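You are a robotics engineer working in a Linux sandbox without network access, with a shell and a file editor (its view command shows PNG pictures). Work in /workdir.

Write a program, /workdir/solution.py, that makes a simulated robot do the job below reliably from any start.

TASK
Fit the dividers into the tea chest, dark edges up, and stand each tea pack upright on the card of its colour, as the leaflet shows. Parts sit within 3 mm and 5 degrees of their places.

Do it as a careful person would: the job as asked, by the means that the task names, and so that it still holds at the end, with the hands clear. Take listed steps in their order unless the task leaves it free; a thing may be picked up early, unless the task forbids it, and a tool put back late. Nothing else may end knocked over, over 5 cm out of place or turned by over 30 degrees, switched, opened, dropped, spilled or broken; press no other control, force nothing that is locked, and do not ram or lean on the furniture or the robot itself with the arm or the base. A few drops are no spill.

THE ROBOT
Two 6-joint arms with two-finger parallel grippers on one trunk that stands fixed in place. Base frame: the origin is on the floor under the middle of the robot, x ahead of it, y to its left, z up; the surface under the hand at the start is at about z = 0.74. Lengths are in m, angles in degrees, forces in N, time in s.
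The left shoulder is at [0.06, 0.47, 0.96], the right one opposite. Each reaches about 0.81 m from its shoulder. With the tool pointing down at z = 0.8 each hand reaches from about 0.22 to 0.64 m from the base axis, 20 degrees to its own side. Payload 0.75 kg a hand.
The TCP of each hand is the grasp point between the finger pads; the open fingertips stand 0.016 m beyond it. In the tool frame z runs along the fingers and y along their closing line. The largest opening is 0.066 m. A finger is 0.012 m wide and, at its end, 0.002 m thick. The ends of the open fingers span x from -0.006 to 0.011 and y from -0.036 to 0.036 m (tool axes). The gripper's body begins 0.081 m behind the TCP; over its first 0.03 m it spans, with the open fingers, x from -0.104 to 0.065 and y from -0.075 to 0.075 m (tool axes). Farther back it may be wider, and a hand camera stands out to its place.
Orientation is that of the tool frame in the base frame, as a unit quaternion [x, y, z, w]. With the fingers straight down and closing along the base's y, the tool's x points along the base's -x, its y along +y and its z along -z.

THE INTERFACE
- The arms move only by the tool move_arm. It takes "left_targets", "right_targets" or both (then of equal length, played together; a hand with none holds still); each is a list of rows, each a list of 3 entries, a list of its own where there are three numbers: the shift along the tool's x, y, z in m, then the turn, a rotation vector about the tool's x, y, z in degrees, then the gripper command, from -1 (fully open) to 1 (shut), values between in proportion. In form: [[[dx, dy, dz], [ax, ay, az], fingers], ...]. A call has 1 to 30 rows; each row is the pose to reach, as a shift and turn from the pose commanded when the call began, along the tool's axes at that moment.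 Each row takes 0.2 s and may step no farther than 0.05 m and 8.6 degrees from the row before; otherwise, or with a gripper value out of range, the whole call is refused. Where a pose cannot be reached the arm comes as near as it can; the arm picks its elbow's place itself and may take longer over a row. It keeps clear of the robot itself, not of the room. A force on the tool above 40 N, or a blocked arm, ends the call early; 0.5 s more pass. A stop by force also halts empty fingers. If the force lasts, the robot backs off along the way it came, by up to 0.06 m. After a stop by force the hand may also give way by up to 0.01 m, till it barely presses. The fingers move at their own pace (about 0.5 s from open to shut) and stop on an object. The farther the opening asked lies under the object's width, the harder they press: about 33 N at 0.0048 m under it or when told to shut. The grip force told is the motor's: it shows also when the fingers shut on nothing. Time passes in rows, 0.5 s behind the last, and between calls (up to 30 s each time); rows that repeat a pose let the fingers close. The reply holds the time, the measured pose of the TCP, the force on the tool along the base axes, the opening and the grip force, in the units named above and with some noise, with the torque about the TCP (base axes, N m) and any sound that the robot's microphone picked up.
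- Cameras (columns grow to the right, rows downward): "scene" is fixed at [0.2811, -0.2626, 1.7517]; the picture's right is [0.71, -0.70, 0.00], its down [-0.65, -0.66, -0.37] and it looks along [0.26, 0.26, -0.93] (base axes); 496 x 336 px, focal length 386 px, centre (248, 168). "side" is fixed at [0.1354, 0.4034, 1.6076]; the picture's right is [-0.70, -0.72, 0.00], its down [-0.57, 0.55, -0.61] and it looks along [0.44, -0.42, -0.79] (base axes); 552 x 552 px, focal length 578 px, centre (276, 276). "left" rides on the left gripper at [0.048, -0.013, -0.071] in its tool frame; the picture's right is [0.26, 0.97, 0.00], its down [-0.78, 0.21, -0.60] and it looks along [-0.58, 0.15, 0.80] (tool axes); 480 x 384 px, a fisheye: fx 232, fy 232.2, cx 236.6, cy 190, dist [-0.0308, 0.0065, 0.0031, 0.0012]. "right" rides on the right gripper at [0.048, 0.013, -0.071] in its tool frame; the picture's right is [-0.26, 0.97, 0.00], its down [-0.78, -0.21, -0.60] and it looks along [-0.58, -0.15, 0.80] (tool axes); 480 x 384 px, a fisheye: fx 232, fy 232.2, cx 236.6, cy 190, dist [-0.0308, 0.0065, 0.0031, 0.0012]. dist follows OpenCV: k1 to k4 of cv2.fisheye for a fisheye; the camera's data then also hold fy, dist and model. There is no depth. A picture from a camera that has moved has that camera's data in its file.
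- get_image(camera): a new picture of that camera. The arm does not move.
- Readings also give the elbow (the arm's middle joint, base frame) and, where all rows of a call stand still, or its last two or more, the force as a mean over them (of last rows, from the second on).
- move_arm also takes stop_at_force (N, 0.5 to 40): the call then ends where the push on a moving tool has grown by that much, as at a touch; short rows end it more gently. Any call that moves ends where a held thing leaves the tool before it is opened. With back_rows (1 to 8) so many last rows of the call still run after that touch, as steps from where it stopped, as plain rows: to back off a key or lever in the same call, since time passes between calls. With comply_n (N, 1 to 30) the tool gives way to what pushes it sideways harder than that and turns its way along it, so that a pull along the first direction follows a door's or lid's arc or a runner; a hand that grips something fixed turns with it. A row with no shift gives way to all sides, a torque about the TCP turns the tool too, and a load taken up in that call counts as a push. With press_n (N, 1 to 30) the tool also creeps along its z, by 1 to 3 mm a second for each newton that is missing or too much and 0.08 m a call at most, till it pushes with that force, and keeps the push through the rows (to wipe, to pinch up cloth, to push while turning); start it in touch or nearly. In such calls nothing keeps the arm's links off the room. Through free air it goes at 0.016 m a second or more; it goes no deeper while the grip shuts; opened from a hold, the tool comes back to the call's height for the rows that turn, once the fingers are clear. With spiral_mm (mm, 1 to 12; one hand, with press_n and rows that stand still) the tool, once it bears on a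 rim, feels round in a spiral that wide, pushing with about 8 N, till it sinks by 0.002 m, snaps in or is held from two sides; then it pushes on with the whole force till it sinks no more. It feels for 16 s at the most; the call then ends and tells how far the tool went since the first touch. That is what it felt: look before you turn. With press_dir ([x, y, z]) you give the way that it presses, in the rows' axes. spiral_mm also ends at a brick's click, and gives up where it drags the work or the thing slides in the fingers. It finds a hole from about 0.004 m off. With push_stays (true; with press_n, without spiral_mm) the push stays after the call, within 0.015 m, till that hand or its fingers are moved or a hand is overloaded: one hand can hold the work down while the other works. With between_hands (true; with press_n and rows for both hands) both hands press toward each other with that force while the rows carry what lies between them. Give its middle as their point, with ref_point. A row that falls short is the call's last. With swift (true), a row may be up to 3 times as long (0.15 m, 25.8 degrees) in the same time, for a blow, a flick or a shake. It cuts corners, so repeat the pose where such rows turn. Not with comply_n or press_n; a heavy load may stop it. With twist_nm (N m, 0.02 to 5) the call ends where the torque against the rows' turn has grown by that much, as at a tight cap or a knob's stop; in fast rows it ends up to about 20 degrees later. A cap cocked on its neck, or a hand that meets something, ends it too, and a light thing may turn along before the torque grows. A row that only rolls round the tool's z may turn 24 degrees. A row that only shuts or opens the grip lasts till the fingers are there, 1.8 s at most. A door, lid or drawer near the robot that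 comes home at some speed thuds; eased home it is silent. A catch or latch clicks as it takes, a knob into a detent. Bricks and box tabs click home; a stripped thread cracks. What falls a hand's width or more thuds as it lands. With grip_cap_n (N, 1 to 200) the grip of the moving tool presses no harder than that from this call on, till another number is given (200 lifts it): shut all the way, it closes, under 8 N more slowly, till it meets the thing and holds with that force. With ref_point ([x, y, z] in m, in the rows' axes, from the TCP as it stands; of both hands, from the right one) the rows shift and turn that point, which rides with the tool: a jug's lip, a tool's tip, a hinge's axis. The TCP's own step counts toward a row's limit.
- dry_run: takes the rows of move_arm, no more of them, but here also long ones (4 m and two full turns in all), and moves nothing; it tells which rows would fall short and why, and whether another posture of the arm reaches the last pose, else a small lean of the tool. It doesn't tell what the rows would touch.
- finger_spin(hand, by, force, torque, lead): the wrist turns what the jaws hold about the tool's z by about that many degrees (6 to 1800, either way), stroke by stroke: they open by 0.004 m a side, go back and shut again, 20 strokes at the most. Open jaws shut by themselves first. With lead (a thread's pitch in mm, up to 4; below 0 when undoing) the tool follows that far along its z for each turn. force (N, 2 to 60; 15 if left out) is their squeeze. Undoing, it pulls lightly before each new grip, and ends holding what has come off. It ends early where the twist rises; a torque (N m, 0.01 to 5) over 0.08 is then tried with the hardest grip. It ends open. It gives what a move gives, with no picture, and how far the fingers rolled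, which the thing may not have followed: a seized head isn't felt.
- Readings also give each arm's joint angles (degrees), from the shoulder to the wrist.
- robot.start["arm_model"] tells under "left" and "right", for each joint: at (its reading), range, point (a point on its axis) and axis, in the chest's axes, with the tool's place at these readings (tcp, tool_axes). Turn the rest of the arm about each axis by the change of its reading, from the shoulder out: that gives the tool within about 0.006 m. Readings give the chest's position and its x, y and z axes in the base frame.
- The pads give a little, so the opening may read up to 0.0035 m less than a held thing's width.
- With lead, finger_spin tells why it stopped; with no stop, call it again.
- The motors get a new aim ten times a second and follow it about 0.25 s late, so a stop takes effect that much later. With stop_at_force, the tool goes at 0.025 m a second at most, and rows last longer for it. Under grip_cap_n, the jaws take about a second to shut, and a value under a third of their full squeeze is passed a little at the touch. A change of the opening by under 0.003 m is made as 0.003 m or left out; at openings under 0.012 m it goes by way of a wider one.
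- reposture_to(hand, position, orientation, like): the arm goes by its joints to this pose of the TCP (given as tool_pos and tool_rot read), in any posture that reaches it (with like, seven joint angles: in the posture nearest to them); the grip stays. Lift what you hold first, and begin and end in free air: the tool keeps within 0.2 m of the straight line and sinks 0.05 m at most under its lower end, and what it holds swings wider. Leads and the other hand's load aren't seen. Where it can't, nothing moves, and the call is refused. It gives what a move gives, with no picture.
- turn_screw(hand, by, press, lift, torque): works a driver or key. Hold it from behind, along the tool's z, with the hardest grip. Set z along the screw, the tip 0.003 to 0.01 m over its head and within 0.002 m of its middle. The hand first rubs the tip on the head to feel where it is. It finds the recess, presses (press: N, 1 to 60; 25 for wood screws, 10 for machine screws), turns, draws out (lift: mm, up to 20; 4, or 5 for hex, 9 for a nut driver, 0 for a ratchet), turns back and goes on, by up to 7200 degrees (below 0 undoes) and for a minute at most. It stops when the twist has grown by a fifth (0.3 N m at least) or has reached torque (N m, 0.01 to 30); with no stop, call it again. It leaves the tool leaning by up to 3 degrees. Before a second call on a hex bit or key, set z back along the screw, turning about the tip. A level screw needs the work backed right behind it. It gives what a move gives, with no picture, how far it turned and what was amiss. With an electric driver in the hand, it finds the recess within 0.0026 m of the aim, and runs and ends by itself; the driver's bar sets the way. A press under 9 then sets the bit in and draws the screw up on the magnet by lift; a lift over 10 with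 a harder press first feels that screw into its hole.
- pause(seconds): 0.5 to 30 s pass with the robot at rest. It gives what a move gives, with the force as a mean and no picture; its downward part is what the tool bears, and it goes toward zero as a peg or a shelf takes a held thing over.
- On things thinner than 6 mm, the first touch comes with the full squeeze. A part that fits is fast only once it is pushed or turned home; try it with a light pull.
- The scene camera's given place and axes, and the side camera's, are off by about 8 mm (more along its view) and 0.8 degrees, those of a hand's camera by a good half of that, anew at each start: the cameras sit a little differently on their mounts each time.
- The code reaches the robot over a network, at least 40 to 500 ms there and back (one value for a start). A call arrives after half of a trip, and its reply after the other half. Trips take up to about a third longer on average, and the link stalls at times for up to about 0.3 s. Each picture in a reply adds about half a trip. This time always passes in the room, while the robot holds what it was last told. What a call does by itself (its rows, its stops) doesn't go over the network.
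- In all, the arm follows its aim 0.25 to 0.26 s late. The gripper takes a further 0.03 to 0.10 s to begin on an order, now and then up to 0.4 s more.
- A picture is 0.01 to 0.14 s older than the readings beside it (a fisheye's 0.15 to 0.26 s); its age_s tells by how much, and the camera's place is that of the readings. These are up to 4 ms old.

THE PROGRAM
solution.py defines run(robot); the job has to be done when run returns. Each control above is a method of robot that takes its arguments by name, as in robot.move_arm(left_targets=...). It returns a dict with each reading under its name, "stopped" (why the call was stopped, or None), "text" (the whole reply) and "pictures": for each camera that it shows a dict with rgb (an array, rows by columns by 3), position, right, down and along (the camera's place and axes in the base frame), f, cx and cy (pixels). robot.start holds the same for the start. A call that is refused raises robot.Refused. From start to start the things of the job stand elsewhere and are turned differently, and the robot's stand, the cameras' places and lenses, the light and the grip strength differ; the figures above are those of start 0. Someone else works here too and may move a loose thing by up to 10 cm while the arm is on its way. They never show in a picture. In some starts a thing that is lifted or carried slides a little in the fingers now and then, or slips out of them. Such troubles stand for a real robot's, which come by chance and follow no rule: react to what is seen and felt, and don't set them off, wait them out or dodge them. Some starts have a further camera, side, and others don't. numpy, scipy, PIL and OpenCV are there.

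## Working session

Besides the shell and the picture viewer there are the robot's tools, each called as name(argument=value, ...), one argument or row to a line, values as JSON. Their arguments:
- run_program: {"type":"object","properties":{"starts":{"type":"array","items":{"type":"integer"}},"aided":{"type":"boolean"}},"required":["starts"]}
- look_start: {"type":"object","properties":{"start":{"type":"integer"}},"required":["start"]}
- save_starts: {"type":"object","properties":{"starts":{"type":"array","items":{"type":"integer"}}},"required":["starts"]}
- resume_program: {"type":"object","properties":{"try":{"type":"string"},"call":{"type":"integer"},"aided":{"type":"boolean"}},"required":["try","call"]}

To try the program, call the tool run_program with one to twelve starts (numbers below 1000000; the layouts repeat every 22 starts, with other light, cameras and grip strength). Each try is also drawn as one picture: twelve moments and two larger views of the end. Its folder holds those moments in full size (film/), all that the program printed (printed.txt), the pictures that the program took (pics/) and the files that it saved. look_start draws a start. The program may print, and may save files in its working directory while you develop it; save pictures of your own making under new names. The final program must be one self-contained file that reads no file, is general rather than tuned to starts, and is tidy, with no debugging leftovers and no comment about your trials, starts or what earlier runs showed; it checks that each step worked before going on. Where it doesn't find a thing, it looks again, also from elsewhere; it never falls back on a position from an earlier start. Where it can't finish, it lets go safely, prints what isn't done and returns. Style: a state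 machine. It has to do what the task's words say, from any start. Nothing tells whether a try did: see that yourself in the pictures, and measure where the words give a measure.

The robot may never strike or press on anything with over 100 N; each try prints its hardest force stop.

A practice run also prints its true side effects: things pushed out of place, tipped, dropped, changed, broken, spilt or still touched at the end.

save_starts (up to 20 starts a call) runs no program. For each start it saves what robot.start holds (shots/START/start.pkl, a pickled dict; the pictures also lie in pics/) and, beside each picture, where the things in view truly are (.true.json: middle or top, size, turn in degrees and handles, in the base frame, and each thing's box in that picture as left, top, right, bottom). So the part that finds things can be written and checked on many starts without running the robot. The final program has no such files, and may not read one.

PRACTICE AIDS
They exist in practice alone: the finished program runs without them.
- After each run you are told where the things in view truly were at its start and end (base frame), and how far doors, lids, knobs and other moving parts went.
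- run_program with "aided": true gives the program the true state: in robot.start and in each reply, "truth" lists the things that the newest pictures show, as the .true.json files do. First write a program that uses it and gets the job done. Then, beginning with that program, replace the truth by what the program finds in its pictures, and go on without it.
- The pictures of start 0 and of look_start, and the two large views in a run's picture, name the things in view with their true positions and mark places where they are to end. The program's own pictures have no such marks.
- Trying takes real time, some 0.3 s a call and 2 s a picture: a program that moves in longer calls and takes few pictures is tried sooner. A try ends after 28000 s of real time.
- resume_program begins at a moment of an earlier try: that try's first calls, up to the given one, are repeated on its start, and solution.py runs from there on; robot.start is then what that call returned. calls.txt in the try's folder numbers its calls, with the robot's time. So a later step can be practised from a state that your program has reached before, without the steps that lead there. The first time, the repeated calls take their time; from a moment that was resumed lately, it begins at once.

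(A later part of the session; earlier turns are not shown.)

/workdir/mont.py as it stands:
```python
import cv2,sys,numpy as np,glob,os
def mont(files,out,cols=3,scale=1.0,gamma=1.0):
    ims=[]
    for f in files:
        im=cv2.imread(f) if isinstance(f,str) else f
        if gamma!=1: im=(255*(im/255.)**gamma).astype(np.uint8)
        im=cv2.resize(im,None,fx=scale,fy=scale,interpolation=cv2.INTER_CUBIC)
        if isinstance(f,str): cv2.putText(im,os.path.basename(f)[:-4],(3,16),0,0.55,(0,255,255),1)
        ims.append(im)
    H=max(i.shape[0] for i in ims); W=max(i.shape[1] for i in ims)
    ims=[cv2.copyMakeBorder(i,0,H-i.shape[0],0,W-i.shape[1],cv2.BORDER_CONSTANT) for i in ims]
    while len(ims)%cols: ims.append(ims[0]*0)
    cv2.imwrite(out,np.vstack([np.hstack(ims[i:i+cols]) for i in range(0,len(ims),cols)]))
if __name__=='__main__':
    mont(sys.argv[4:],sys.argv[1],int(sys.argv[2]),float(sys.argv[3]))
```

```bash
cd /workdir && cat src/50_world.py src/60_skills.py
```

```text
# ---------------------------------------------------------------- what is where

class Thing:
    """A thing and its pose. It moves along with its carrier: a hand, a tray, the holder or the chest."""

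    def __init__(self, name, shape, layers=None, level=0.0):
        self.name, self.shape, self.layers = name, shape, layers
        self.level = TABLE + level * MM
        self.solid = shape(None)
        self.carrier, self.local = None, None

    @property
    def frame(self):
        return self.local if self.carrier is None else self.carrier.frame @ self.local

    @frame.setter
    def frame(self, frame):
        self.local = frame if self.carrier is None else inverse(self.carrier.frame) @ frame

    def ride(self, carrier):
        frame = self.frame
        self.carrier = carrier
        self.frame = frame

    def standing(self):
        return shift(*self.frame[:2, 3], self.level) @ turn("z", heading(self.frame))


class Part(Thing):
    """A thing that goes into the chest; seat is its place there, origin where it was picked up."""

    seat, origin, checked = None, None, False

    def error(self):
        """How far (mm) its middle is from its place in the chest; 5 degrees count as 3 mm."""
        middle = offset(z=self.size[2] / 2)
        distance, angle = gap(self.local @ middle, self.seat @ middle)
        return max(distance / MM, 0.6 * angle)


class Divider(Part):
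    WIDTH, OPENING, RELEASE, FORCE, DEPTH, LIFT, TOLERANCE = THICKNESS, 30.0, 18.0, 200, 24.0, 72.0, 2.6
    LEANS, PLAY = (5, 10, 15, 20, 25), ((1.5, 1.5, 1), (2, 0.3, 1))

    def __init__(self, length, seat):
        super().__init__("long divider" if length == LONG else "short divider", lambda eye: divider_shape(length, eye))
        self.length, self.seat = length, seat
        self.size = np.array([length, THICKNESS, DIVIDER_TOP])

    def hold(self, lean, depth=DEPTH):
        return offset(-PITCH / 2, 0, DIVIDER_TOP - depth) @ leaning(lean)


class Pack(Part):
    WIDTH, OPENING, RELEASE, FORCE, DEPTH, LIFT, TOLERANCE = PACK[1], 54.0, 39.0, 10, 25.0, 110.0, 2.0
    LEANS, PLAY = range(10, 46, 4), ((2, 2, 0.3), (0.3, 0.3, 2))

    def __init__(self, colour):
        super().__init__(f"{colour} pack", lambda eye: pack_shape(colour, eye), pack_layers(colour), TRAY_FLOOR)
        self.colour, self.size = colour, PACK

    def hold(self, lean, depth=DEPTH):
        return offset(0.5 * depth * np.tan(np.radians(lean)), 0, PACK[2] - depth) @ leaning(lean)


def corners(half_x, half_y, height):
    return np.array([(x, y, z) for z in (0, height) for x in (-half_x, half_x) for y in (-half_y, half_y)]) * MM


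class World:
    """The things of the job, and the ways to find them in pictures."""

    def __init__(self):
        self.chest = Thing("chest", chest_shape, chest_layers())
        self.holder = Thing("divider holder", holder_shape, holder_layers(), TRAY_FLOOR)
        self.divider_tray = Thing("divider tray", tray_shape, tray_layers())
        self.tea_tray = Thing("tea tray", tray_shape, tray_layers())
        self.dividers = [Divider(LONG, offset(z=FLOOR) @ turn("z", -90)),
                         *(Divider(SHORT, offset(0, y, FLOOR)) for y in (0, -PITCH, PITCH))]
        self.packs = [Pack(colour) for colour in COLOURS]

    def things(self):
        return [self.chest, self.holder, self.divider_tray, self.tea_tray, *self.dividers, *self.packs]

    def surroundings(self, thing, frame):
        """The solid of the other things near a frame, measured from that frame."""
        shape = Shape()
        for other in self.things():
            if thing not in (other, other.carrier) and gap(frame, other.frame)[0] < 0.25:
                shape.add(other.solid, inverse(frame) @ other.frame, edges=False)
        return shape

    def room(self, thing, tool, opening):
        """The gap (mm) between a hand that takes the thing and everything else."""
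        points = hand_points(opening)
        return min(np.min(self.surroundings(thing, tool).distance(points)), carry(tool, points)[:, 2].min() - TABLE) / MM

    def survey(self, view):
        """Find everything roughly in a picture of the whole bench."""
        def find(thing, area, least, step):
            frame, score = search(view, thing.layers, thing.level, area, range(-90, 90, step))
            if score > least:
                thing.frame = frame
            elif thing.frame is None:
                raise Setback(f"the {thing.name} was not found")

        find(self.chest, BENCH, 0.45, 3)
        view.cover(corners(CHEST_X, CHEST_Y, CHEST_TOP), self.chest.frame)
        find(self.holder, BENCH, 0.35, 3)
        find(self.divider_tray, around(self.holder.frame[:2, 3], 0.07), 0.0, 3)
        view.cover(corners(HOLDER_X, LONG / 2, HOLDER_FLOOR + DIVIDER_TOP), self.holder.frame)
        for pack in self.packs:
            find(pack, BENCH, 0.25, 10)
        find(self.tea_tray, around(np.median([pack.frame[:2, 3] for pack in self.packs], axis=0), 0.1), -1.0, 3)
        for divider, x in zip(self.dividers, HOLDER_SLOTS[::-1]):
            divider.carrier, divider.local = self.holder, offset(x, 0, HOLDER_FLOOR) @ turn("z", -90)

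    def fit(self, view, thing, frame, covariance, loaded=True):
        """Fit a thing's outline; with loaded, the edges of the parts that it carries count too."""
        def outline(eye):
            shape = thing.shape(eye).add(self.surroundings(thing, frame), np.eye(4))
            for part in self.dividers + self.packs:
                if part.carrier is thing:
                    seen = part.shape(carry(inverse(part.local), eye)) if part in self.packs else part.solid
                    shape.add(seen, part.local, loaded)
            return shape

        return Fit(view, outline, frame, covariance)

    def locate(self, view, thing, rough=False):
        """Find a standing thing near its last place or, failing that, anywhere within 12 cm of it."""
        def guesses():
            yield start
            headings = heading(start) + np.arange(-90, 90, 6)
            found, score = search(view, thing.layers, thing.level, around(start[:2, 3], 0.12), headings)
            if score > 0.2:
                yield found
            if thing in (self.chest, self.holder):
                yield from [best.frame @ offset(*step) for step in ((0, PITCH), (0, -PITCH), (PITCH, 0), (-PITCH, 0))]

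        wide = doubt(12, 3) if rough else doubt((10, 10, 2), (0.6, 0.6, 8 if thing in self.packs else 3))
        start = thing.frame if rough else thing.standing()
        best = self.fit(view, thing, start, doubt(8, 1) if rough else doubt(2, (0.5, 0.5, 1)))
        for guess in guesses():
            if best.quality > 0.75:
                break
            fit = self.fit(view, thing, guess, wide)
            best = fit if fit.quality > best.quality + 0.02 else best
        if best.quality < (0.7 if rough else 0.5):
            raise Setback(f"the {thing.name} is not to be seen")
        thing.frame = best.frame

    def follow_chest(self, view):
        """Keep track of the chest while a held part hides most of it."""
        covariance = doubt((1, 1, 0.6), (0.15, 0.15, 0.4), offset(z=LINING_TOP))
        fit = self.fit(view, self.chest, self.chest.frame, covariance, loaded=False)
        if fit.found > 0.62 * fit.count:
            self.chest.frame = fit.frame
        elif fit.count > 50:
            self.locate(view, self.chest)

    def locate_seated(self, view, part):
        """Find a part that stands in the holder or in the chest."""
        if part.carrier is self.chest:
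            self.follow_chest(view)
        else:
            self.locate(view, part.carrier)
        fit = self.fit(view, part, part.frame, doubt(*part.PLAY))
        if fit.quality < 0.5:
            raise Setback(f"the {part.name} is not in its place in the {part.carrier.name}")
        part.frame = fit.frame

    def find(self, view, thing):
        (self.locate if thing.layers and thing.carrier is not self.chest else self.locate_seated)(view, thing)

    def seek(self, views, part):
        places = [(None, part.origin if part.origin is not None else part.frame), (self.chest, self.chest.frame @ part.seat)]
        for carrier, frame in places:
            fits = [self.fit(view, part, frame, doubt((5, 3, 1), 2)) for view in views]
            if np.mean([fit.quality for fit in fits]) > 0.65:
                part.frame = fits[-1].frame
                return part.ride(carrier or (self.holder if part in self.dividers else None))
        raise Setback(f"the {part.name} was not found")

    def locate_held(self, view, part):
        """Find how a part sits between the fingers, where it can slide and swing."""
        swing = np.degrees(np.arctan2(-part.local[2, 0], part.local[0, 0]))
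        part.local = shift(part.local[0, 3], 0, part.local[2, 3]) @ turn("y", swing)
        tips = inverse(part.local) @ FINGERTIPS
        best = self.fit(view, part, part.frame, doubt((0.7, 0.3, 0.7), (0.4, 0.7, 0.4), tips))
        if best.quality < 0.8:
            slid = self.fit(view, part, offset(z=-5) @ part.frame, doubt((5, 0.4, 7), (0.7, 9, 0.7), tips))
            best = slid if slid.quality > best.quality + 0.1 else best
        if best.quality < 0.35:
            raise Setback(f"the {part.name} is not to be seen in the hand")
        part.frame = best.frame

    def read_cards(self, views):
        """Give each pack the compartment whose card has its colour; views are (view, pose of the chest)."""
        scores = np.zeros((len(COMPARTMENTS), len(self.packs)))
        for row, compartment in enumerate(COMPARTMENTS):
            card = Shape().add(self.chest.solid, np.eye(4), edges=False)
            card.points, colours = patch(CARD_X - 4, CARD_Y - 4, FLOOR, at=compartment), []
            for view, frame in views:
                pixels = view.pixels(card.points, frame)[None]
                shown = card.visible(carry(inverse(frame), view.place[:3, 3])) & (view.sample(view.free, pixels)[0] > 0)
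                colours.extend(view.sample(view.rgb, pixels)[0, shown])
            if not colours:
                raise Setback("a card is not to be seen")
            scores[row] = [likeness([colours], pack.colour).mean() for pack in self.packs]
        self.packs = [self.packs[index] for index in linear_sum_assignment(-scores)[1]]
        for pack, compartment in zip(self.packs, COMPARTMENTS):
            pack.seat = offset(*compartment, FLOOR)


# ---------------------------------------------------------------- handling

CLEAR = TABLE + 0.13
WORK_X = 0.325
SEAT_DEPTH = LINING_TOP - FLOOR


def ease(arm, *targets):
    """The least slack of the joints at these poses; more than a few degrees is worth nothing."""
    return min(7.0, *map(arm.linkage.slack, targets))


def within_reach(arm, target):
    """The target, drawn toward the shoulder as far as needed."""
    for _ in range(40):
        if arm.linkage.slack(target) < 4:
            target = shift(*unit(arm.linkage.shoulder[:2] - target[:2, 3]) * 0.008) @ target
    return target


def lifted(arm, frame, height):
    return within_reach(arm, shift(z=max(0.0, height - frame[2, 3])) @ frame)


def lift_clear(arm, height=CLEAR, pace=12.0):
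    arm.move(lifted(arm, arm.frame, height), pace=pace)


def travel(arm, target, height=CLEAR, pace=40.0):
    """Go to the target, crossing the bench with the tool at this height or above."""
    arm.move(lifted(arm, arm.frame, height), lifted(arm, target, height), target, pace=pace)


def hover(world, arm, thing, hold, height):
    """Go above a thing and find it from there."""
    travel(arm, within_reach(arm, offset(z=height) @ thing.frame @ hold))
    world.find(arm.look(), thing)


def descend(world, arm, thing, hold, width, force, height):
    """Come down on a thing, looking at the height (mm) and at the bottom, and shut the fingers on it."""
    for level, tolerance in (offset(z=height), 3.0), (np.eye(4), 2.0):
        arm.settle(level @ thing.frame @ hold, tolerance - 0.7)
        world.find(arm.look(), thing)
        if arm.miss(level @ thing.frame @ hold) > 15:
            raise Setback(f"the {thing.name} has moved")
        arm.settle(level @ thing.frame @ hold, tolerance)
    arm.grip(0.0, force)
    if abs(arm.width - width) > 4.5:
        raise Setback(f"the fingers missed the {thing.name}")


def grasp(world, arm, thing, hold, width, opening, force, heights):
    arm.opening = opening
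    hover(world, arm, thing, hold, heights[0])
    descend(world, arm, thing, hold, width, force, heights[1])


def choose_hold(world, arm, part):
    """The best way to hold an upright part, which is the same from either end."""
    def merit(choice):
        frame, hold = choice
        targets = [offset(z=height) @ place @ hold for place in (frame, world.chest.frame @ part.seat) for height in (0, 55)]
        cramp = min(0.0, world.room(part, frame @ hold, part.OPENING) - 1)
        return ease(arm, *targets) + 2 * cramp - gap(frame, part.frame)[1] / 45

    part.frame, hold = max(product([part.frame, part.frame @ turn("z", 180)], map(part.hold, part.LEANS)), key=merit)
    return hold


def shallow_hold(arm, part):
    return max((part.hold(lean, 16.0) for lean in part.LEANS),
               key=lambda hold: ease(arm, part.frame @ hold, offset(z=55) @ part.frame @ hold))


def pick(world, arm, part):
    """Take an upright part and lift it clear of its neighbours."""
    arm.opening = part.OPENING
    for _ in range(3):
        hold = choose_hold(world, arm, part)
        expected = part.frame
        hover(world, arm, part, hold, part.DEPTH + 55)
        if np.less(gap(expected, part.frame), (0.012, 12)).all():
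            break
    descend(world, arm, part, hold, part.WIDTH, part.FORCE, part.DEPTH + 12)
    part.origin = part.frame
    part.ride(arm)
    arm.move(offset(z=25) @ arm.frame, within_reach(arm, offset(z=part.LIFT) @ arm.frame), pace=12.0)


def put_down(arm, part, frame):
    target = frame @ inverse(part.local)
    travel(arm, within_reach(arm, offset(z=50) @ target), CLEAR + 0.05, pace=25.0)
    arm.settle(offset(z=15) @ target)
    arm.move(target, pace=4.0, free=False)
    part.ride(None)
    release(arm, arm.width + 12, 60)


def release(arm, opening, rise):
    arm.grip(opening)
    arm.rise(rise, pace=8.0)


def drag(world, arm, thing, goal):
    """Slide a thing that is held by its wall to the goal."""
    target = goal @ inverse(thing.standing()) @ arm.frame
    aim = target
    for _ in range(3):
        if np.linalg.norm((target - arm.frame)[:2, 3]) > 5 * MM:
            arm.move(aim, pace=10.0, free=False)
            aim = shift(*np.clip((target - arm.frame)[:2, 3], -0.025, 0.025)) @ aim
    thing.frame = shift(*(arm.frame - target)[:2, 3]) @ goal
    arm.relax()
    release(arm, 30.0, 70)
    world.locate(arm.look(), thing)


def push(arm, chest, home):
    """Push the chest home with both fingertips. It runs the way that it points, so it is steered."""
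    start = chest.standing()
    way = carry(inverse(home), start[:3, 3])
    bearing = np.clip(np.degrees(np.arctan2(-way[1], max(-0.9 * way[0], 0.02))), -20, 20)
    fingers = offset(-CHEST_X - 3, 0, 45)
    arm.settle(within_reach(arm, start @ offset(-10, 0, 25) @ fingers @ leaning(20)), 3)
    arm.move(within_reach(arm, start @ offset(-10) @ fingers @ leaning(20)), pace=8.0)
    path = [home @ shift(*share * way) @ turn("z", bearing) @ offset(10) @ fingers @ leaning(lean)
            for share, lean in ((0.8, 23), (0.0, 35))]
    arm.move(*(within_reach(arm, target) for target in path), pace=8.0, free=False)
    chest.frame = arm.frame @ inverse(fingers @ leaning(35))
    arm.move(offset(-10) @ arm.frame, offset(-30, 0, 80) @ arm.frame, pace=10.0, free=False)


class Fitting:
    """A part in a hand on its way into its seat; poses are the part's, measured from that seat."""

    def __init__(self, world, arm, part):
        self.world, self.arm, self.part = world, arm, part

    def tool(self, place):
        return self.world.chest.frame @ self.part.seat @ place @ inverse(self.part.local)

    def place(self):
        return inverse(self.world.chest.frame @ self.part.seat) @ self.part.frame

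    def look(self):
        if self.arm.width < self.part.WIDTH - 5:
            raise Setback(f"the {self.part.name} has slipped out")
        view = self.arm.look()
        self.world.locate_held(view, self.part)
        self.world.follow_chest(view)

    def settle(self, place, tolerance, point=(0, 0, 0)):
        self.arm.settle(self.tool(place), tolerance, carry(self.part.local, point), pace=6.0)

    def feel(self, *places, pace=2.0):
        self.arm.move(*map(self.tool, places), pace=pace, free=False)

    def stir(self, top, bottom, radius):
        """Go down in small circles, so that edges that meet slip past each other."""
        angles = np.radians(np.arange(0, 720, 45))
        self.feel(*(offset(radius * np.cos(angle), radius * np.sin(angle), height)
                    for angle, height in zip(angles, np.linspace(top, bottom, len(angles)))), offset(z=bottom))

    def let_go(self):
        self.part.carrier, self.part.local = self.world.chest, self.part.seat
        release(self.arm, self.part.RELEASE, 60)

    def take_again(self):
        arm, part = self.arm, self.part
        grasp(self.world, arm, part, shallow_hold(arm, part), part.WIDTH, part.RELEASE + 3, part.FORCE, (55, 22))
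        part.ride(arm)


class DividerFitting(Fitting):
    """One lower corner goes into its slot first; then the divider swings down into the other."""

    ENTRY = SEAT_DEPTH - 10

    def cornered(self, x, y, z, lift, swing=0.0):
        """The near lower corner at x, y, z, the far one higher by lift and aside by swing (all in mm)."""
        half = self.part.length / 2
        pitch, yaw = np.degrees(np.arcsin(np.array([lift, swing]) / self.part.length))
        return offset(x - half, y, z) @ turn("z", yaw) @ turn("y", -pitch) @ offset(half)

    def ends(self):
        """How far the two lower corners are from their seats, in mm."""
        points = np.outer((-0.5, 0.5), (self.part.length * MM, 0, 0))
        return (carry(self.place(), points) - points) / MM

    def run(self):
        above = self.cornered(10, 0, SEAT_DEPTH + 20, 32)
        travel(self.arm, self.tool(above), CLEAR, pace=25.0)
        self.look()
        self.settle(above, 2.0)
        self.enter_near_slot()
        self.enter_far_slot()
        self.feel(offset(z=self.ENTRY - 2), offset(z=14), pace=3.0)
        self.finish()

    def enter_near_slot(self):
        for reach in (1.5, 3.0, 4.5):
            self.settle(self.cornered(10, 0, self.ENTRY, 32), 1.0, (-self.part.length / 2 * MM, 0, 0))
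            path = ((3, 0), (1, reach), (0, -reach), (-1, reach / 2), (-1, 0))
            self.feel(*(self.cornered(x, y, self.ENTRY, 32) for x, y in path))
            self.look()
            if self.ends()[0, 0] < 3.3 and abs(self.ends()[0, 1]) < 2:
                return
        raise Setback(f"the {self.part.name} does not enter its first slot")

    def enter_far_slot(self):
        for reach in (2.0, 3.5, 5.0):
            path = ((12, 0), (8, 0), (7, reach), (5, -reach), (4, reach / 2), (2, 0))
            self.feel(*(self.cornered(-1.5, 0, self.ENTRY, lift, swing) for lift, swing in path))
            self.look()
            if self.ends()[:, 2].max() < SEAT_DEPTH - 3:
                return
        raise Setback(f"the {self.part.name} does not enter its second slot")

    def finish(self):
        """Push the divider home, stirring where it catches on another."""
        for radius in (0.0, 1.5, 2.5, 3.5):
            height = self.ends()[:, 2].mean()
            if radius or height > 19:
                self.stir(height - 3, height - 10, max(radius, 1.5))
            if self.ends()[:, 2].mean() < 19:
                self.feel(offset(z=-4), pace=3.0)
            self.look()
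            if self.ends()[:, 2].mean() < 2:
                return self.arm.relax()
        raise Setback(f"the {self.part.name} does not go home")


class PackFitting(Fitting):
    """A pack goes straight down. It drifts a little as the fingers open, so it is aimed off by that much."""

    AIM = offset(0.7, -0.4)

    def run(self):
        travel(self.arm, within_reach(self.arm, self.tool(offset(-8, -8, PACK[2] + 14))), self.arm.frame[2, 3], pace=25.0)
        self.look()
        self.enter()
        self.finish()

    def enter(self):
        for _ in range(4):
            self.settle(offset(z=SEAT_DEPTH + 9), 1.5)
            self.look()
            self.settle(offset(z=SEAT_DEPTH + 7), 1.2)
            self.feel(offset(z=SEAT_DEPTH - 12), pace=4.0)
            if self.place()[2, 3] > (SEAT_DEPTH - 5) * MM:
                self.stir(SEAT_DEPTH - 3, SEAT_DEPTH - 12, 2.5)
            self.look()
            if self.place()[2, 3] < (SEAT_DEPTH - 5) * MM:
                return
        raise Setback(f"the {self.part.name} does not enter its compartment")

    def finish(self):
        """Lower the pack till it nearly stands, or till the fingers fill the gap to a neighbour."""
        height = 2.0
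        if any(pack.carrier is self.world.chest and gap(pack.seat, self.part.seat)[0] < 1.1 * PITCH * MM
               for pack in self.world.packs):
            height = max(height, PACK[2] - carry(inverse(self.part.local), FINGER_WAIST)[2] / MM)
        self.feel(offset(z=height + 3), pace=5.0)
        for _ in range(3):
            self.look()
            self.settle(self.AIM @ offset(z=height), 0.8)
            if np.linalg.norm((self.place() - self.AIM)[:2, 3]) < 1.2 * MM:
                return
```

```bash
cd /workdir && cat src/90_job.py devtail.py ed.py exp_drop.py; cat tr.sh trall.sh
```

```text
# ---------------------------------------------------------------- the job

def clearance(chest, tray):
    """The gap (mm) between the chest and a tray at these poses."""
    border = carry(inverse(tray) @ chest, patch(CHEST_X + 1, CHEST_Y + 1, 0, 2))[:, :2] / MM
    beyond = abs(border) - (TRAY_X - 20, TRAY_Y - 20)
    return (np.linalg.norm(np.maximum(beyond, 0), axis=1) + np.minimum(beyond.max(1), 0)).min() - 20


class Job:
    """The state machine: each state does one step, checks it, and returns the next state."""

    TRIES = 4

    def __init__(self, robot):
        self.robot, self.world = robot, World()
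        self.left, self.right = Arm(robot, "left"), Arm(robot, "right")
        self.arm, self.part, self.rim = None, None, None
        self.homes, self.failures, self.adjustments = {}, Counter(), Counter()
        self.agenda = [self.survey, self.bring_tray, self.bring_chest, self.fit_dividers, self.return_tray,
                       self.fit_packs, self.inspect, self.fit_packs, self.return_chest, self.finish]

    def run(self):
        state = self.agenda[0]
        while state is not None:
            try:
                state = state()
            except (Setback, self.robot.Refused) as setback:
                print(f"{state.__name__}: {setback}")
                state = self.after_setback(state)

    def step_done(self):
        self.agenda.pop(0)
        self.part = None
        return self.agenda[0]

    def after_setback(self, state):
        self.failures[state, self.part] += 1
        if state in (self.give_up, self.finish):
            return self.report
        return self.back_off if self.failures[state, self.part] < self.TRIES else self.give_up

    def use(self, arm):
        if self.arm not in (arm, None):
            lift_clear(self.arm, CLEAR + 0.06, 30.0)
            self.arm.park()
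        self.arm = arm
        return arm

    def view(self, frame, x, y, z, yaw, lean):
        """Look with the hand in use from this place near the frame; y and yaw count toward that arm's side."""
        arm = self.arm
        arm.opening = FULL_OPENING
        place = offset(x, arm.sign * y, z) @ turn("z", -arm.sign * yaw) @ leaning(lean)
        travel(arm, within_reach(arm, frame @ place))
        return arm.look()

    # ------------------------------------------------------------ getting ready

    def survey(self):
        """Find things roughly; each new attempt looks with another camera."""
        if self.arm is None:
            self.left.park()
            self.right.park()
        self.use(None)
        cameras = [camera for camera in ("scene", "side", "right") if camera in self.robot.start["pictures"]]
        camera = cameras[self.failures[self.survey, None] % len(cameras)]
        if camera == "right":
            self.use(self.right)
            view = self.view(shift(np.mean(BENCH[:2]), 0, TABLE), -100, 80, 380, 10, 0)
        else:
            view = View(self.robot.get_image(camera=camera)["pictures"][camera])
        self.world.survey(view)
        return self.calibrate

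    def calibrate(self):
        """Measure both arms against the chest, read its cards, and look at each tray from above."""
        world, views, sightings, overviews = self.world, [], [], []
        rough = world.chest.frame
        for arm, things in (self.right, [*world.packs, world.tea_tray]), (self.left, [world.holder, world.divider_tray]):
            travel(self.use(arm), shift(0.33, arm.sign * 0.25, 0.92) @ turn("z", -arm.sign * 60) @ DOWN)
            arm.find_mount()
            for place in (-160, 20, 120, 0, 5), (-150, 180, 150, 55, 0), (-70, 70, 220, 40, 15), (-20, 120, 140, 90, 10):
                view = self.view(world.chest.standing(), *place)
                world.locate(view, world.chest, rough=True)
                sightings.append((arm, arm.angles, inverse(arm.frame) @ world.chest.frame))
                views.append((view, world.chest.frame))
            overviews.append((arm, self.view(things[-1].standing(), -40, 0, 240, 0, 0), arm.angles - arm.bias, things))
        world.read_cards(views)
        world.chest.frame = find_biases((self.left, self.right), sightings)
        for arm, view, angles, things in overviews:
            view.place = arm.linkage.forward(angles + arm.bias)[0] @ arm.mount
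            for thing in things:
                thing.frame = shift(*(world.chest.frame - rough)[:2, 3]) @ thing.frame
            for thing in things:
                with suppress(Setback):
                    world.locate(view, thing)
        return self.step_done()

    def slide(self, thing, hold, width, goal):
        grasp(self.world, self.arm, thing, hold, width, width + 21, 200, (75, 28))
        drag(self.world, self.arm, thing, goal)
        if gap(thing.standing(), goal)[0] > 0.03:
            raise Setback(f"the {thing.name} did not slide all the way")

    def bring_tray(self):
        """Draw the dividers' tray closer if the long divider is out of reach."""
        world, holder, long = self.world, self.world.holder, self.world.dividers[0]
        tool = offset(z=70) @ long.frame @ long.hold(5)
        pull = (within_reach(self.left, tool) - tool)[:2, 3]
        world.divider_tray.frame, holder.frame = world.divider_tray.standing(), holder.standing()
        world.divider_tray.ride(holder)
        if pull.any():
            self.rim = (world.divider_tray.local @ offset(2 - TRAY_X, 0, TRAY_FLOOR + 1)
                        @ turn("y", -8) @ turn("z", -90) @ leaning(0))
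            self.homes.setdefault(holder, holder.standing())
            self.use(self.left)
            self.slide(holder, self.rim, 4.0, shift(*(pull + 0.02 * unit(pull))) @ holder.standing())
        return self.step_done()

    def bring_chest(self):
        """Draw the chest to where both hands reach all of it."""
        world, chest = self.world, self.world.chest

        def merit(frame):
            slack = min(self.left.linkage.slack(frame @ offset(-PITCH / 2, -PITCH, 40) @ leaning(20)),
                        self.right.linkage.slack(frame @ offset(ROW, 1.5 * PITCH, 140) @ leaning(25)))
            return slack + min(0, *(clearance(frame, tray.frame) - 15 for tray in (world.tea_tray, world.divider_tray)))

        self.homes.setdefault(chest, chest.standing())
        goal = max((shift(WORK_X, y, TABLE) @ turn("z", 3) for y in np.arange(-0.08, 0.08, 0.005)), key=merit)
        arm = self.use(self.left if chest.frame[1, 3] > 0 else self.right)
        wall = (offset((WALL + LINING) / 2 - CHEST_X, arm.sign * 13, CHEST_TOP - 18)
                @ turn("y", -8) @ turn("z", -90 * arm.sign))
        hold = max((wall @ leaning(lean) for lean in (5, 15, 25, 35)),
                   key=lambda hold: ease(arm, chest.frame @ hold, goal @ hold))
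        self.slide(chest, hold, WALL + LINING, goal)
        return self.step_done()

    # ------------------------------------------------------------ the parts

    def next_of(self, parts):
        self.part = next((part for part in parts if not part.checked), None)
        if self.part is None:
            return self.step_done()
        return self.check_part if self.part.carrier is self.world.chest else self.pick_part

    def fit_dividers(self):
        return self.next_of(self.world.dividers)

    def fit_packs(self):
        return self.next_of(self.world.packs)

    def pick_part(self):
        world, part = self.world, self.part
        arm = self.use(self.left if part in world.dividers else self.right)
        pick(world, arm, part)
        return self.fit_part

    def fit_part(self):
        fitting = (DividerFitting if self.part in self.world.dividers else PackFitting)(self.world, self.arm, self.part)
        fitting.run()
        fitting.let_go()
        return self.check_part

    def check_part(self):
        part, arm = self.part, self.arm
        arm.opening = FULL_OPENING
        hover(self.world, arm, part, shallow_hold(arm, part), 55)
        if part.error() > (part.TOLERANCE if self.adjustments[part] < 3 else 3.0):
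            return self.adjust_part
        part.checked = True
        if part in self.world.dividers:
            part.local = part.seat
        return self.agenda[0]

    def adjust_part(self):
        """Take a part that is in the chest by its top, and centre it or push it home."""
        world, arm, part = self.world, self.arm, self.part
        self.adjustments[part] += 1
        if self.adjustments[part] > 6:
            raise Setback(f"the {part.name} stays {part.error():.1f} mm off")
        fitting = (DividerFitting if part in world.dividers else PackFitting)(world, arm, part)
        fitting.take_again()
        fitting.finish()
        fitting.let_go()
        return self.check_part

    def inspect(self):
        """Have the packs checked once more, as one may have been nudged while its neighbour went in."""
        for pack in self.world.packs[:-1]:
            pack.checked = False
        return self.step_done()

    # ------------------------------------------------------------ setbacks

    def back_off(self):
        """Get the hand clear, and pick the job up where it stands."""
        arm, part = self.arm, self.part
        if arm is None:
            return self.agenda[0]
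        if part is not None and part.carrier is arm and arm.width > part.WIDTH - 5:
            arm.relax()
            lift_clear(arm, TABLE + (part.size[2] + 85) * MM)
            return self.fit_part
        if part is not None:
            part.ride(None)
        arm.relax()
        arm.grip(max(arm.opening, arm.width + 8))
        lift_clear(arm)
        return self.agenda[0] if part is None else self.seek_part

    def seek_part(self):
        """Look for the part from three sides, around the place where it was last."""
        world, part = self.world, self.part
        spot = shift(*part.frame[:2, 3], TABLE)
        views = [self.view(spot, *place) for place in ((-60, -50, 190, 0, 10), (-20, 100, 190, 70, 5), (-10, 0, 240, 30, -5))]
        world.seek(views, part)
        return self.agenda[0]

    def give_up(self):
        """Put down what is held and go on to tidying up."""
        arm, part = self.arm, self.part
        self.agenda = [step for step in self.agenda[1:] if step in (self.return_tray, self.return_chest, self.finish)]
        self.part = None
        if arm is not None:
            if part is not None and part.carrier is arm and arm.width > part.WIDTH - 5:
                put_down(arm, part, part.origin)
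            arm.grip(max(arm.opening, arm.width + 8))
            lift_clear(arm)
        return self.agenda[0]

    # ------------------------------------------------------------ tidying up

    def return_tray(self):
        holder = self.world.holder
        if holder in self.homes:
            self.use(self.left)
            self.slide(holder, self.rim, 4.0, self.homes[holder])
            del self.homes[holder]
        return self.step_done()

    def return_chest(self):
        chest = self.world.chest
        for _ in range(3 if chest in self.homes else 0):
            home = self.homes[chest]
            self.use(self.left if home[1, 3] > -0.01 else self.right)
            self.world.locate(self.view(chest.standing(), -CHEST_X - 20, 0, 140, 0, 15), chest)
            if gap(chest.standing(), home)[0] < 0.025:
                del self.homes[chest]
                break
            push(self.arm, chest, home)
        return self.step_done()

    def finish(self):
        self.use(None)
        return self.report

    def report(self):
        for part in self.world.dividers + self.world.packs:
            if not part.checked:
                print(f"Not done: the {part.name} is not in its place.")
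        for thing in self.homes:
            print(f"Not done: the {thing.name} is not back where it stood.")


def run(robot):
    Job(robot).run()


# ---- development recorder
import pickle as _pickle, traceback as _tb
class _Rec:
    def __init__(s,r):
        s.r=r; s.start=r.start; s.Refused=r.Refused; s.log=[('start',{},s.slim(r.start))]
    def slim(s,rep):
        rep=dict(rep); rep['pictures']={k:{**d,'rgb':cv2.imencode('.png',d['rgb'])[1]} for k,d in rep.get('pictures',{}).items()}; return rep
    def __getattr__(s,name):
        def call(**kw):
            try: rep=getattr(s.r,name)(**kw)
            except s.r.Refused as e:
                s.log.append((name,kw,str(e))); raise
            s.log.append((name,kw,s.slim(rep))); return rep
        return call
_run=run
def run(robot):
    global REC
    REC=_Rec(robot)
    try: _run(REC)
    finally: _pickle.dump(REC.log,open('log.pkl','wb'))
import glob
def rep(a,b,n=1):
    hits=[f for f in sorted(glob.glob('/workdir/src/*.py')) if a in open(f).read()]
    c=sum(open(f).read().count(a) for f in hits)
    assert c>=1 and (n is None or c==n),(c,a)
    for f in hits:
        s=open(f).read(); open(f,'w').write(s.replace(a,b))
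def between(a,b,new):
    """replace from the start of a up to (not including) b"""
    hits=[f for f in sorted(glob.glob('/workdir/src/*.py')) if a in open(f).read()]; assert len(hits)==1,(hits,a)
    s=open(hits[0]).read(); assert s.count(a)==1,a; i=s.index(a); j=len(s) if b is None else s.index(b,i+1); open(hits[0],'w').write(s[:i]+new+s[j:])


# ---------------------------------------------------------------- the job

def clearance(chest, tray):
    """The gap (mm) between the chest and a tray at these poses."""
    border = carry(inverse(tray) @ chest, patch(CHEST_X + 1, CHEST_Y + 1, 0, 2))[:, :2] / MM
    beyond = abs(border) - (TRAY_X - 20, TRAY_Y - 20)
    return (np.linalg.norm(np.maximum(beyond, 0), axis=1) + np.minimum(beyond.max(1), 0)).min() - 20


class Job:
    """The state machine: each state does one step, checks it, and returns the next state."""

    TRIES = 4

    def __init__(self, robot):
        self.robot, self.world = robot, World()
        self.left, self.right = Arm(robot, "left"), Arm(robot, "right")
        self.arm, self.part, self.rim = None, None, None
        self.homes, self.failures, self.adjustments = {}, Counter(), Counter()
        self.agenda = [self.survey, self.bring_tray, self.bring_chest, self.fit_dividers, self.return_tray,
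                       self.fit_packs, self.inspect, self.fit_packs, self.return_chest, self.finish]

    def run(self):
        state = self.agenda[0]
        while state is not None:
            try:
                state = state()
            except (Setback, self.robot.Refused) as setback:
                print(f"{state.__name__}: {setback}")
                state = self.after_setback(state)

    def step_done(self):
        self.agenda.pop(0)
        self.part = None
        return self.agenda[0]

    def after_setback(self, state):
        self.failures[state, self.part] += 1
        if state in (self.give_up, self.finish):
            return self.report
        return self.back_off if self.failures[state, self.part] < self.TRIES else self.give_up

    def use(self, arm):
        if self.arm not in (arm, None):
            lift_clear(self.arm, CLEAR + 0.06, 30.0)
            self.arm.park()
        self.arm = arm
        return arm

    def view(self, frame, x, y, z, yaw, lean):
        """Look with the hand in use from this place near the frame; y and yaw count toward that arm's side."""
        arm = self.arm
        arm.opening = FULL_OPENING
        place = offset(x, arm.sign * y, z) @ turn("z", -arm.sign * yaw) @ leaning(lean)
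        travel(arm, within_reach(arm, frame @ place))
        return arm.look()

    # ------------------------------------------------------------ getting ready

    def survey(self):
        """Find things roughly; each new attempt looks with another camera."""
        if self.arm is None:
            self.left.park()
            self.right.park()
        self.use(None)
        cameras = [camera for camera in ("scene", "side", "right") if camera in self.robot.start["pictures"]]
        camera = cameras[self.failures[self.survey, None] % len(cameras)]
        if camera == "right":
            self.use(self.right)
            view = self.view(shift(np.mean(BENCH[:2]), 0, TABLE), -100, 80, 380, 10, 0)
        else:
            view = View(self.robot.get_image(camera=camera)["pictures"][camera])
        self.world.survey(view)
        return self.calibrate

    def calibrate(self):
        """Measure both arms against the chest, read its cards, and look at each tray from above."""
        world, views, sightings, overviews = self.world, [], [], []
        rough = world.chest.frame
        for arm, things in (self.right, [*world.packs, world.tea_tray]), (self.left, [world.holder, world.divider_tray]):
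            travel(self.use(arm), shift(0.33, arm.sign * 0.25, 0.92) @ turn("z", -arm.sign * 60) @ DOWN)
            arm.find_mount()
            for place in (-160, 20, 120, 0, 5), (-150, 180, 150, 55, 0), (-70, 70, 220, 40, 15), (-20, 120, 140, 90, 10):
                view = self.view(world.chest.standing(), *place)
                world.locate(view, world.chest, rough=True)
                sightings.append((arm, arm.angles, inverse(arm.frame) @ world.chest.frame))
                views.append((view, world.chest.frame))
            overviews.append((arm, self.view(things[-1].standing(), -40, 0, 240, 0, 0), arm.angles - arm.bias, things))
        world.read_cards(views)
        world.chest.frame = find_biases((self.left, self.right), sightings)
        for arm, view, angles, things in overviews:
            view.place = arm.linkage.forward(angles + arm.bias)[0] @ arm.mount
            for thing in things:
                thing.frame = shift(*(world.chest.frame - rough)[:2, 3]) @ thing.frame
            for thing in things:
                with suppress(Setback):
                    world.locate(view, thing)
        return self.step_done()

    def slide(self, thing, hold, width, goal):
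        grasp(self.world, self.arm, thing, hold, width, width + 21, 200, (75, 28))
        drag(self.world, self.arm, thing, goal)
        if gap(thing.standing(), goal)[0] > 0.03:
            raise Setback(f"the {thing.name} did not slide all the way")

    def bring_tray(self):
        """Draw the dividers' tray closer if the long divider is out of reach."""
        world, holder, long = self.world, self.world.holder, self.world.dividers[0]
        tool = offset(z=70) @ long.frame @ long.hold(5)
        pull = (within_reach(self.left, tool) - tool)[:2, 3]
        world.divider_tray.frame, holder.frame = world.divider_tray.standing(), holder.standing()
        world.divider_tray.ride(holder)
        if pull.any():
            self.rim = (world.divider_tray.local @ offset(2 - TRAY_X, 0, TRAY_FLOOR + 1)
                        @ turn("y", -8) @ turn("z", -90) @ leaning(0))
            self.homes.setdefault(holder, holder.standing())
            self.use(self.left)
            self.slide(holder, self.rim, 4.0, shift(*(pull + 0.02 * unit(pull))) @ holder.standing())
        return self.step_done()

    def bring_chest(self):
        """Draw the chest to where both hands reach all of it."""
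        world, chest = self.world, self.world.chest

        def merit(frame):
            slack = min(self.left.linkage.slack(frame @ offset(-PITCH / 2, -PITCH, 40) @ leaning(20)),
                        self.right.linkage.slack(frame @ offset(ROW, 1.5 * PITCH, 140) @ leaning(25)))
            return slack + min(0, *(clearance(frame, tray.frame) - 15 for tray in (world.tea_tray, world.divider_tray)))

        self.homes.setdefault(chest, chest.standing())
        goal = max((shift(WORK_X, y, TABLE) @ turn("z", 3) for y in np.arange(-0.08, 0.08, 0.005)), key=merit)
        arm = self.use(self.left if chest.frame[1, 3] > 0 else self.right)
        wall = (offset((WALL + LINING) / 2 - CHEST_X, arm.sign * 13, CHEST_TOP - 18)
                @ turn("y", -8) @ turn("z", -90 * arm.sign))
        hold = max((wall @ leaning(lean) for lean in (5, 15, 25, 35)),
                   key=lambda hold: ease(arm, chest.frame @ hold, goal @ hold))
        self.slide(chest, hold, WALL + LINING, goal)
        return self.step_done()

    # ------------------------------------------------------------ the parts

    def next_of(self, parts):
        self.part = next((part for part in parts if not part.checked), None)
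        if self.part is None:
            return self.step_done()
        return self.check_part if self.part.carrier is self.world.chest else self.pick_part

    def fit_dividers(self):
        return self.next_of(self.world.dividers)

    def fit_packs(self):
        return self.next_of(self.world.packs)

    def pick_part(self):
        world, part = self.world, self.part
        arm = self.use(self.left if part in world.dividers else self.right)
        pick(world, arm, part)
        return self.fit_part

    def fit_part(self):
        fitting = (DividerFitting if self.part in self.world.dividers else PackFitting)(self.world, self.arm, self.part)
        fitting.run()
        fitting.let_go()
        return self.check_part

    def check_part(self):
        part, arm = self.part, self.arm
        arm.opening = FULL_OPENING
        hover(self.world, arm, part, shallow_hold(arm, part), 55)
        if part.error() > (part.TOLERANCE if self.adjustments[part] < 3 else 3.0):
            return self.adjust_part
        part.checked = True
        if part in self.world.dividers:
            part.local = part.seat
        return self.agenda[0]

    def adjust_part(self):
        """Take a part that is in the chest by its top, and centre it or push it home."""
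        world, arm, part = self.world, self.arm, self.part
        self.adjustments[part] += 1
        if self.adjustments[part] > 6:
            raise Setback(f"the {part.name} stays {part.error():.1f} mm off")
        fitting = (DividerFitting if part in world.dividers else PackFitting)(world, arm, part)
        fitting.take_again()
        fitting.finish()
        fitting.let_go()
        return self.check_part

    def inspect(self):
        """Have the packs checked once more, as one may have been nudged while its neighbour went in."""
        for pack in self.world.packs[:-1]:
            pack.checked = False
        return self.step_done()

    # ------------------------------------------------------------ setbacks

    def back_off(self):
        """Get the hand clear, and pick the job up where it stands."""
        arm, part = self.arm, self.part
        if arm is None:
            return self.agenda[0]
        if part is not None and part.carrier is arm and arm.width > part.WIDTH - 5:
            arm.relax()
            lift_clear(arm, TABLE + (part.size[2] + 85) * MM)
            return self.fit_part
        if part is not None:
            part.ride(None)
        arm.relax()
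        arm.grip(max(arm.opening, arm.width + 8))
        lift_clear(arm)
        return self.agenda[0] if part is None else self.seek_part

    def seek_part(self):
        """Look for the part from three sides, around the place where it was last."""
        world, part = self.world, self.part
        spot = shift(*part.frame[:2, 3], TABLE)
        views = [self.view(spot, *place) for place in ((-60, -50, 190, 0, 10), (-20, 100, 190, 70, 5), (-10, 0, 240, 30, -5))]
        world.seek(views, part)
        return self.agenda[0]

    def give_up(self):
        """Put down what is held and go on to tidying up."""
        arm, part = self.arm, self.part
        self.agenda = [step for step in self.agenda[1:] if step in (self.return_tray, self.return_chest, self.finish)]
        self.part = None
        if arm is not None:
            if part is not None and part.carrier is arm and arm.width > part.WIDTH - 5:
                put_down(arm, part, part.origin)
            arm.grip(max(arm.opening, arm.width + 8))
            lift_clear(arm)
        return self.agenda[0]

    # ------------------------------------------------------------ tidying up

    def return_tray(self):
        holder = self.world.holder
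        if holder in self.homes:
            self.use(self.left)
            self.slide(holder, self.rim, 4.0, self.homes[holder])
            del self.homes[holder]
        return self.step_done()

    def return_chest(self):
        chest = self.world.chest
        for _ in range(3 if chest in self.homes else 0):
            home = self.homes[chest]
            self.use(self.left if home[1, 3] > -0.01 else self.right)
            self.world.locate(self.view(chest.standing(), -CHEST_X - 20, 0, 140, 0, 15), chest)
            if gap(chest.standing(), home)[0] < 0.025:
                del self.homes[chest]
                break
            push(self.arm, chest, home)
        return self.step_done()

    def finish(self):
        self.use(None)
        return self.report

    def report(self):
        for part in self.world.dividers + self.world.packs:
            if not part.checked:
                print(f"Not done: the {part.name} is not in its place.")
        for thing in self.homes:
            print(f"Not done: the {thing.name} is not back where it stood.")


def run(robot):
    Job(robot).run()

def run(robot):
    job=Job(robot); w=job.world; job.survey(); job.calibrate(); job.bring_tray()
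    rng=np.random.default_rng(int(abs(robot.start['left_tool_pos'][0])*1e6))
    i=rng.integers(2); parts=[w.dividers[i],w.dividers[i+2]]+[w.packs[k] for k in rng.permutation([0,7,*rng.permutation([1,2,3,4,5,6])[:3]])]
    for part in parts:
        try:
            job.part=part; arm=job.use(job.left if part in w.dividers else job.right); pick(w,arm,part); s=rng.choice([-1,1])
            if part in w.dividers: T=part.origin@offset(rng.normal()*6,-s*rng.uniform(8,14),rng.uniform(22,40))@turn('z',rng.normal()*3)@turn('x',s*rng.uniform(10,18))
            else: T=part.origin@offset(*rng.normal(size=2)*12,rng.uniform(70,95))@turn('z',rng.normal()*12)@turn('x',s*rng.uniform(10,35))@turn('y',-rng.uniform(0,25))
            arm.move(within_reach(arm,T@inverse(part.local)),pace=12.); arm.grip(arm.width+14); part.ride(None); lift_clear(arm)
            spot=shift(*part.frame[:2,3],TABLE)
            views=[job.view(spot,*p) for p in ((-70,-50,170,0,10),(-10,100,170,70,5),(60,0,170,20,-5))]
            DATA.append(dict(name=part.name,k=w.things().index(part),origin=part.origin,frames=[t.frame for t in w.things()],order=[p.colour for p in w.packs],views=[{**v.__dict__,'rgb':v.rgb.astype(np.float16)} for v in views],truth=[t for l in REC.log[-5:] for t in (l[2].get('truth') or [])]))
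        except Setback as e: print(e); arm.grip(60); lift_clear(arm)
    _pickle.dump(DATA,open('data.pkl','wb'))
DATA=[]
#!/bin/bash
# tr.sh RUN from to [grep]
f=/workdir/runs/$1/trace.txt; [ -f $f ] || f=/tmp/$1.txt; [ -f $f ] || f=$(cd /workdir; python3 trace.py $1)
awk -v a=$2 -v b=$3 '$1>=a && $1<=b || $1!~/^[0-9]+$/' $f | sed 's/  */ /g; s/\[ /[/g; s/ \]/]/g' | grep -E "${4:-.}" | cut -c1-160
#!/bin/bash
# trall.sh NNN: trace all tries of a run, two at a time
cd /workdir; ls runs | grep "^$1" | OMP_NUM_THREADS=1 OPENBLAS_NUM_THREADS=1 xargs -P2 -n1 python3 trace.py > /dev/null
```

```bash
cd /workdir && cat lib.py | head -60; cat replay.py trace.py; ls runs | tail -8; ls runs/022_start1
```

```text
# dev: load the sources into one namespace
import glob as _g, pickle, sys, time, json
for _f in sorted(_g.glob('/workdir/src/[1-8]*.py')): exec(compile(open(_f).read(),_f,'exec'))
from mont import mont
np.set_printoptions(suppress=True,linewidth=200,precision=2)
def fmt(T):
    x=to_vector(T); return f"{(x[:3]*1000).round(1)} {np.degrees(x[3:]).round(2)}"
def canvas(view,scale=2,gamma=0.8,mask=True):
    im=(255*(np.clip(view.rgb[:,:,::-1],0,255)/255.)**gamma).astype(np.uint8)
    im=cv2.resize(im,None,fx=scale,fy=scale,interpolation=cv2.INTER_CUBIC)
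    if mask:
        cs,_=cv2.findContours(cv2.resize(view.free,None,fx=scale,fy=scale,interpolation=cv2.INTER_NEAREST),cv2.RETR_LIST,cv2.CHAIN_APPROX_NONE); cv2.drawContours(im,cs,-1,(255,128,0),1)
    return im
def drawfit(im,fit,scale=2):
    if not hasattr(fit,'steps'): return im
    s=fit.steps; o,t=s.nearest(1.2)
    for p,ok in zip(s.spots,t>0.2): cv2.circle(im,tuple(np.round(((p+.5)*scale-.5)*16).astype(int)),int(10*scale),(0,255,0) if ok else (0,0,255),-1,cv2.LINE_AA,4)
    return im
def drawbox(im,view,T,size,scale=2,col=(0,255,0)):
    x,y,z=np.array(size)*(.5,.5,1)*MM; c=np.array([(-x,-y,z),(x,-y,z),(x,y,z),(-x,y,z),(-x,-y,z)])
    P=np.vstack([np.linspace(a,b,10) for a,b in zip(c,c[1:])])
    cv2.polylines(im,[np.round(((view.pixels(P,T)+.5)*scale-.5)*16).astype(np.int32)],False,col,1,cv2.LINE_AA,4); return im
def tpose(t,z): return shift(*t['centre'][:2],z)@turn('z',t['yaw']+90)
def loadlog(run):
    L=pickle.load(open(_g.glob(f'/workdir/runs/{run}/log.pkl')[0],'rb'))
    for n,kw,rep in L:
        if isinstance(rep,dict):
            for d in rep['pictures'].values(): d['rgb']=cv2.imdecode(d['rgb'],1)
    return L
"""Re-run a try's own program on its recorded replies, with hooks."""
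import lib, glob, re
from lib import np
class Done(BaseException): pass
class Replay:
    class Refused(Exception): pass
    def __init__(s,run):
        s.log=lib.loadlog(run); s.start=s.log[0][2]; s.i=0; s.truth={}; s.time=0
    def __getattr__(s,name):
        def call(**kw):
            s.i+=1
            if s.i>=len(s.log): raise Done('end')
            n,k,rep=s.log[s.i]
            if n!=name: raise Done(f'diverged at {s.i}')
            if isinstance(rep,str): raise s.Refused(rep)
            s.time=rep.get('time',s.time)
            return rep
        return call
def load(run):
    f=glob.glob(f'/workdir/runs/{run}/solution.py')[0]; ns={'__name__':'sol'}
    exec(compile(open(f).read().split('# ---- development recorder')[0],f,'exec'),ns); return ns,Replay(run)
def play(ns,rob):
    try: ns['run'](rob)
    except Done as e: print('replay:',e)
"""trace.py RUN: replay a try, write runs/RUN/trace.txt and annotated pictures to /tmp/tr/RUN/NNNN.jpg"""
import sys,os,replay,lib,traceback
from lib import np,cv2,fmt
def trace(run,hook=None):
    ns,rob=replay.load(run); out=open(f'/workdir/runs/{run}/trace.txt','w') if os.access(f'/workdir/runs/{run}',os.W_OK) else open(f'/tmp/{run}.txt','w'); d=f'/tmp/tr/{run}'; os.makedirs(d,exist_ok=True)
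    def P(*a): print(f'{rob.i:4d}',*a,file=out)
    ns['print']=lambda *a:P('PRINT',*a); inv=ns['inverse']; st={'fit':None}
    def wrap(cls,name,before=None,after=None):
        if cls is None: f=ns[name]
        elif name in ns[cls].__dict__: f=getattr(ns[cls],name)
        else: return
        def g(*a,**k):
            if before: before(*a,**k)
            r=f(*a,**k)
            if after: after(r,*a,**k)
            return r
        g.__name__=name
        if cls is None: ns[name]=g
        else: setattr(ns[cls],name,g)
    def afit(f,w,view,thing,frame,cov,*a,**k):
        P(f'      fit {thing.name} q={f.quality:.2f} n={f.count} d=',fmt(inv(frame)@f.frame))
        if not hasattr(view,'fits'): view.fits={}; view.i=rob.i
        if thing not in view.fits or f.quality>=view.fits[thing].quality: view.fits[thing]=f
        im=lib.canvas(view,2,mask=False)
        for g in view.fits.values(): lib.drawfit(im,g)
        cv2.putText(im,f'{view.i} '+' '.join(f'{t.name[:6]} {g.quality:.2f}' for t,g in view.fits.items()),(5,25),0,0.8,(0,255,255),2)
        cv2.imwrite(f'{d}/{view.i:04d}.jpg',im,[1,92])
    wrap('World','fit',after=afit)
    def amove(r,arm,*t,**k):
        e=ns['to_vector'](arm.frame@inv(t[-1])); rep=rob.log[rob.i][2]; F=st['fit']; x=''
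        if F and F.part.carrier is arm: x='  at '+(str(F.ends().ravel().round(1)) if hasattr(F,'ends') else fmt(F.place()))
        P(f"   {'move' if k.get('free',True) else 'FEEL'} {arm.side[0]} {(t[-1][:3,3]*1e3).round(0)} err {((arm.frame-t[-1])[:3,3]*1e3).round(1)} {np.degrees(e[3:]).round(1)} w={arm.width:.1f} F={rep[arm.side+'_ft_force']}{x}")
    wrap('Arm','move',after=amove)
    def asend(r,arm,*a,**k):
        t=rob.log[rob.i][2]['text']
        for l in t.split('\n'):
            if not any(l.startswith(p) for p in('time','left_','right_','chest ','truth','left joints','right joints')) and l.strip() and l not in st: st[l]=1; P('TEXT',l[:200])
    wrap('Arm','send',after=asend)
    wrap('Arm','grip',after=lambda r,arm,*a:P('   grip',a,'w=%.1f'%arm.width))
    wrap(None,'find_biases',after=lambda r,arms,*a:P('   bias',[a.bias for a in arms]))
    wrap('Arm','find_mount',after=lambda r,arm,*a:P('   mount',r,fmt(arm.mount@inv(arm.told_mount))))
    def aheld(r,w,view,part):
        d=ns['to_vector'](inv(st['held'])@part.local)
        if abs(d[:3]).max()>.003 or abs(d[3:]).max()>.04: P('   SLID',part.name,fmt(inv(st['held'])@part.local))
    wrap('World','locate_held',before=lambda w,v,part:st.update(held=part.local),after=aheld)
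    wrap('Part','error',after=lambda r,p:P('   CHECK',p.name,'%.1f'%r,fmt(inv(p.seat)@p.local)))
    wrap('Fitting','__init__',after=lambda r,F,*a:st.update(fit=F))
    wrap('Fitting','look',after=lambda r,F,*a,**k:P('   SEEN',F.ends().ravel().round(1) if hasattr(F,'ends') else '',fmt(F.place())))
    for cls in('DividerFitting','PackFitting'):
        for n,f in list(ns[cls].__dict__.items()):
            if callable(f) and n not in('cornered','ends'): wrap(cls,n,before=lambda *a,n=n,**k:P('  >',n))
    for n,f in list(ns['Job'].__dict__.items()):
        if callable(f) and f.__code__.co_argcount==1 and n not in('run','step_done'): wrap('Job',n,before=lambda j,n=n:P('STATE',n,j.part and j.part.name,'t=%.0f'%rob.time))
    if hook: hook(ns,rob,wrap,P)
    try: replay.play(ns,rob)
    except Exception: P(traceback.format_exc())
    out.close(); return out.name
if __name__=='__main__':
    for r in sys.argv[1:]: print(trace(r))
021_start32
021_start33
022_start1
022_start13
022_start3
022_start30
022_start5
022_start8
calls.txt
data.pkl
film
film.png
log.pkl
pics
printed.txt
solution.py
```

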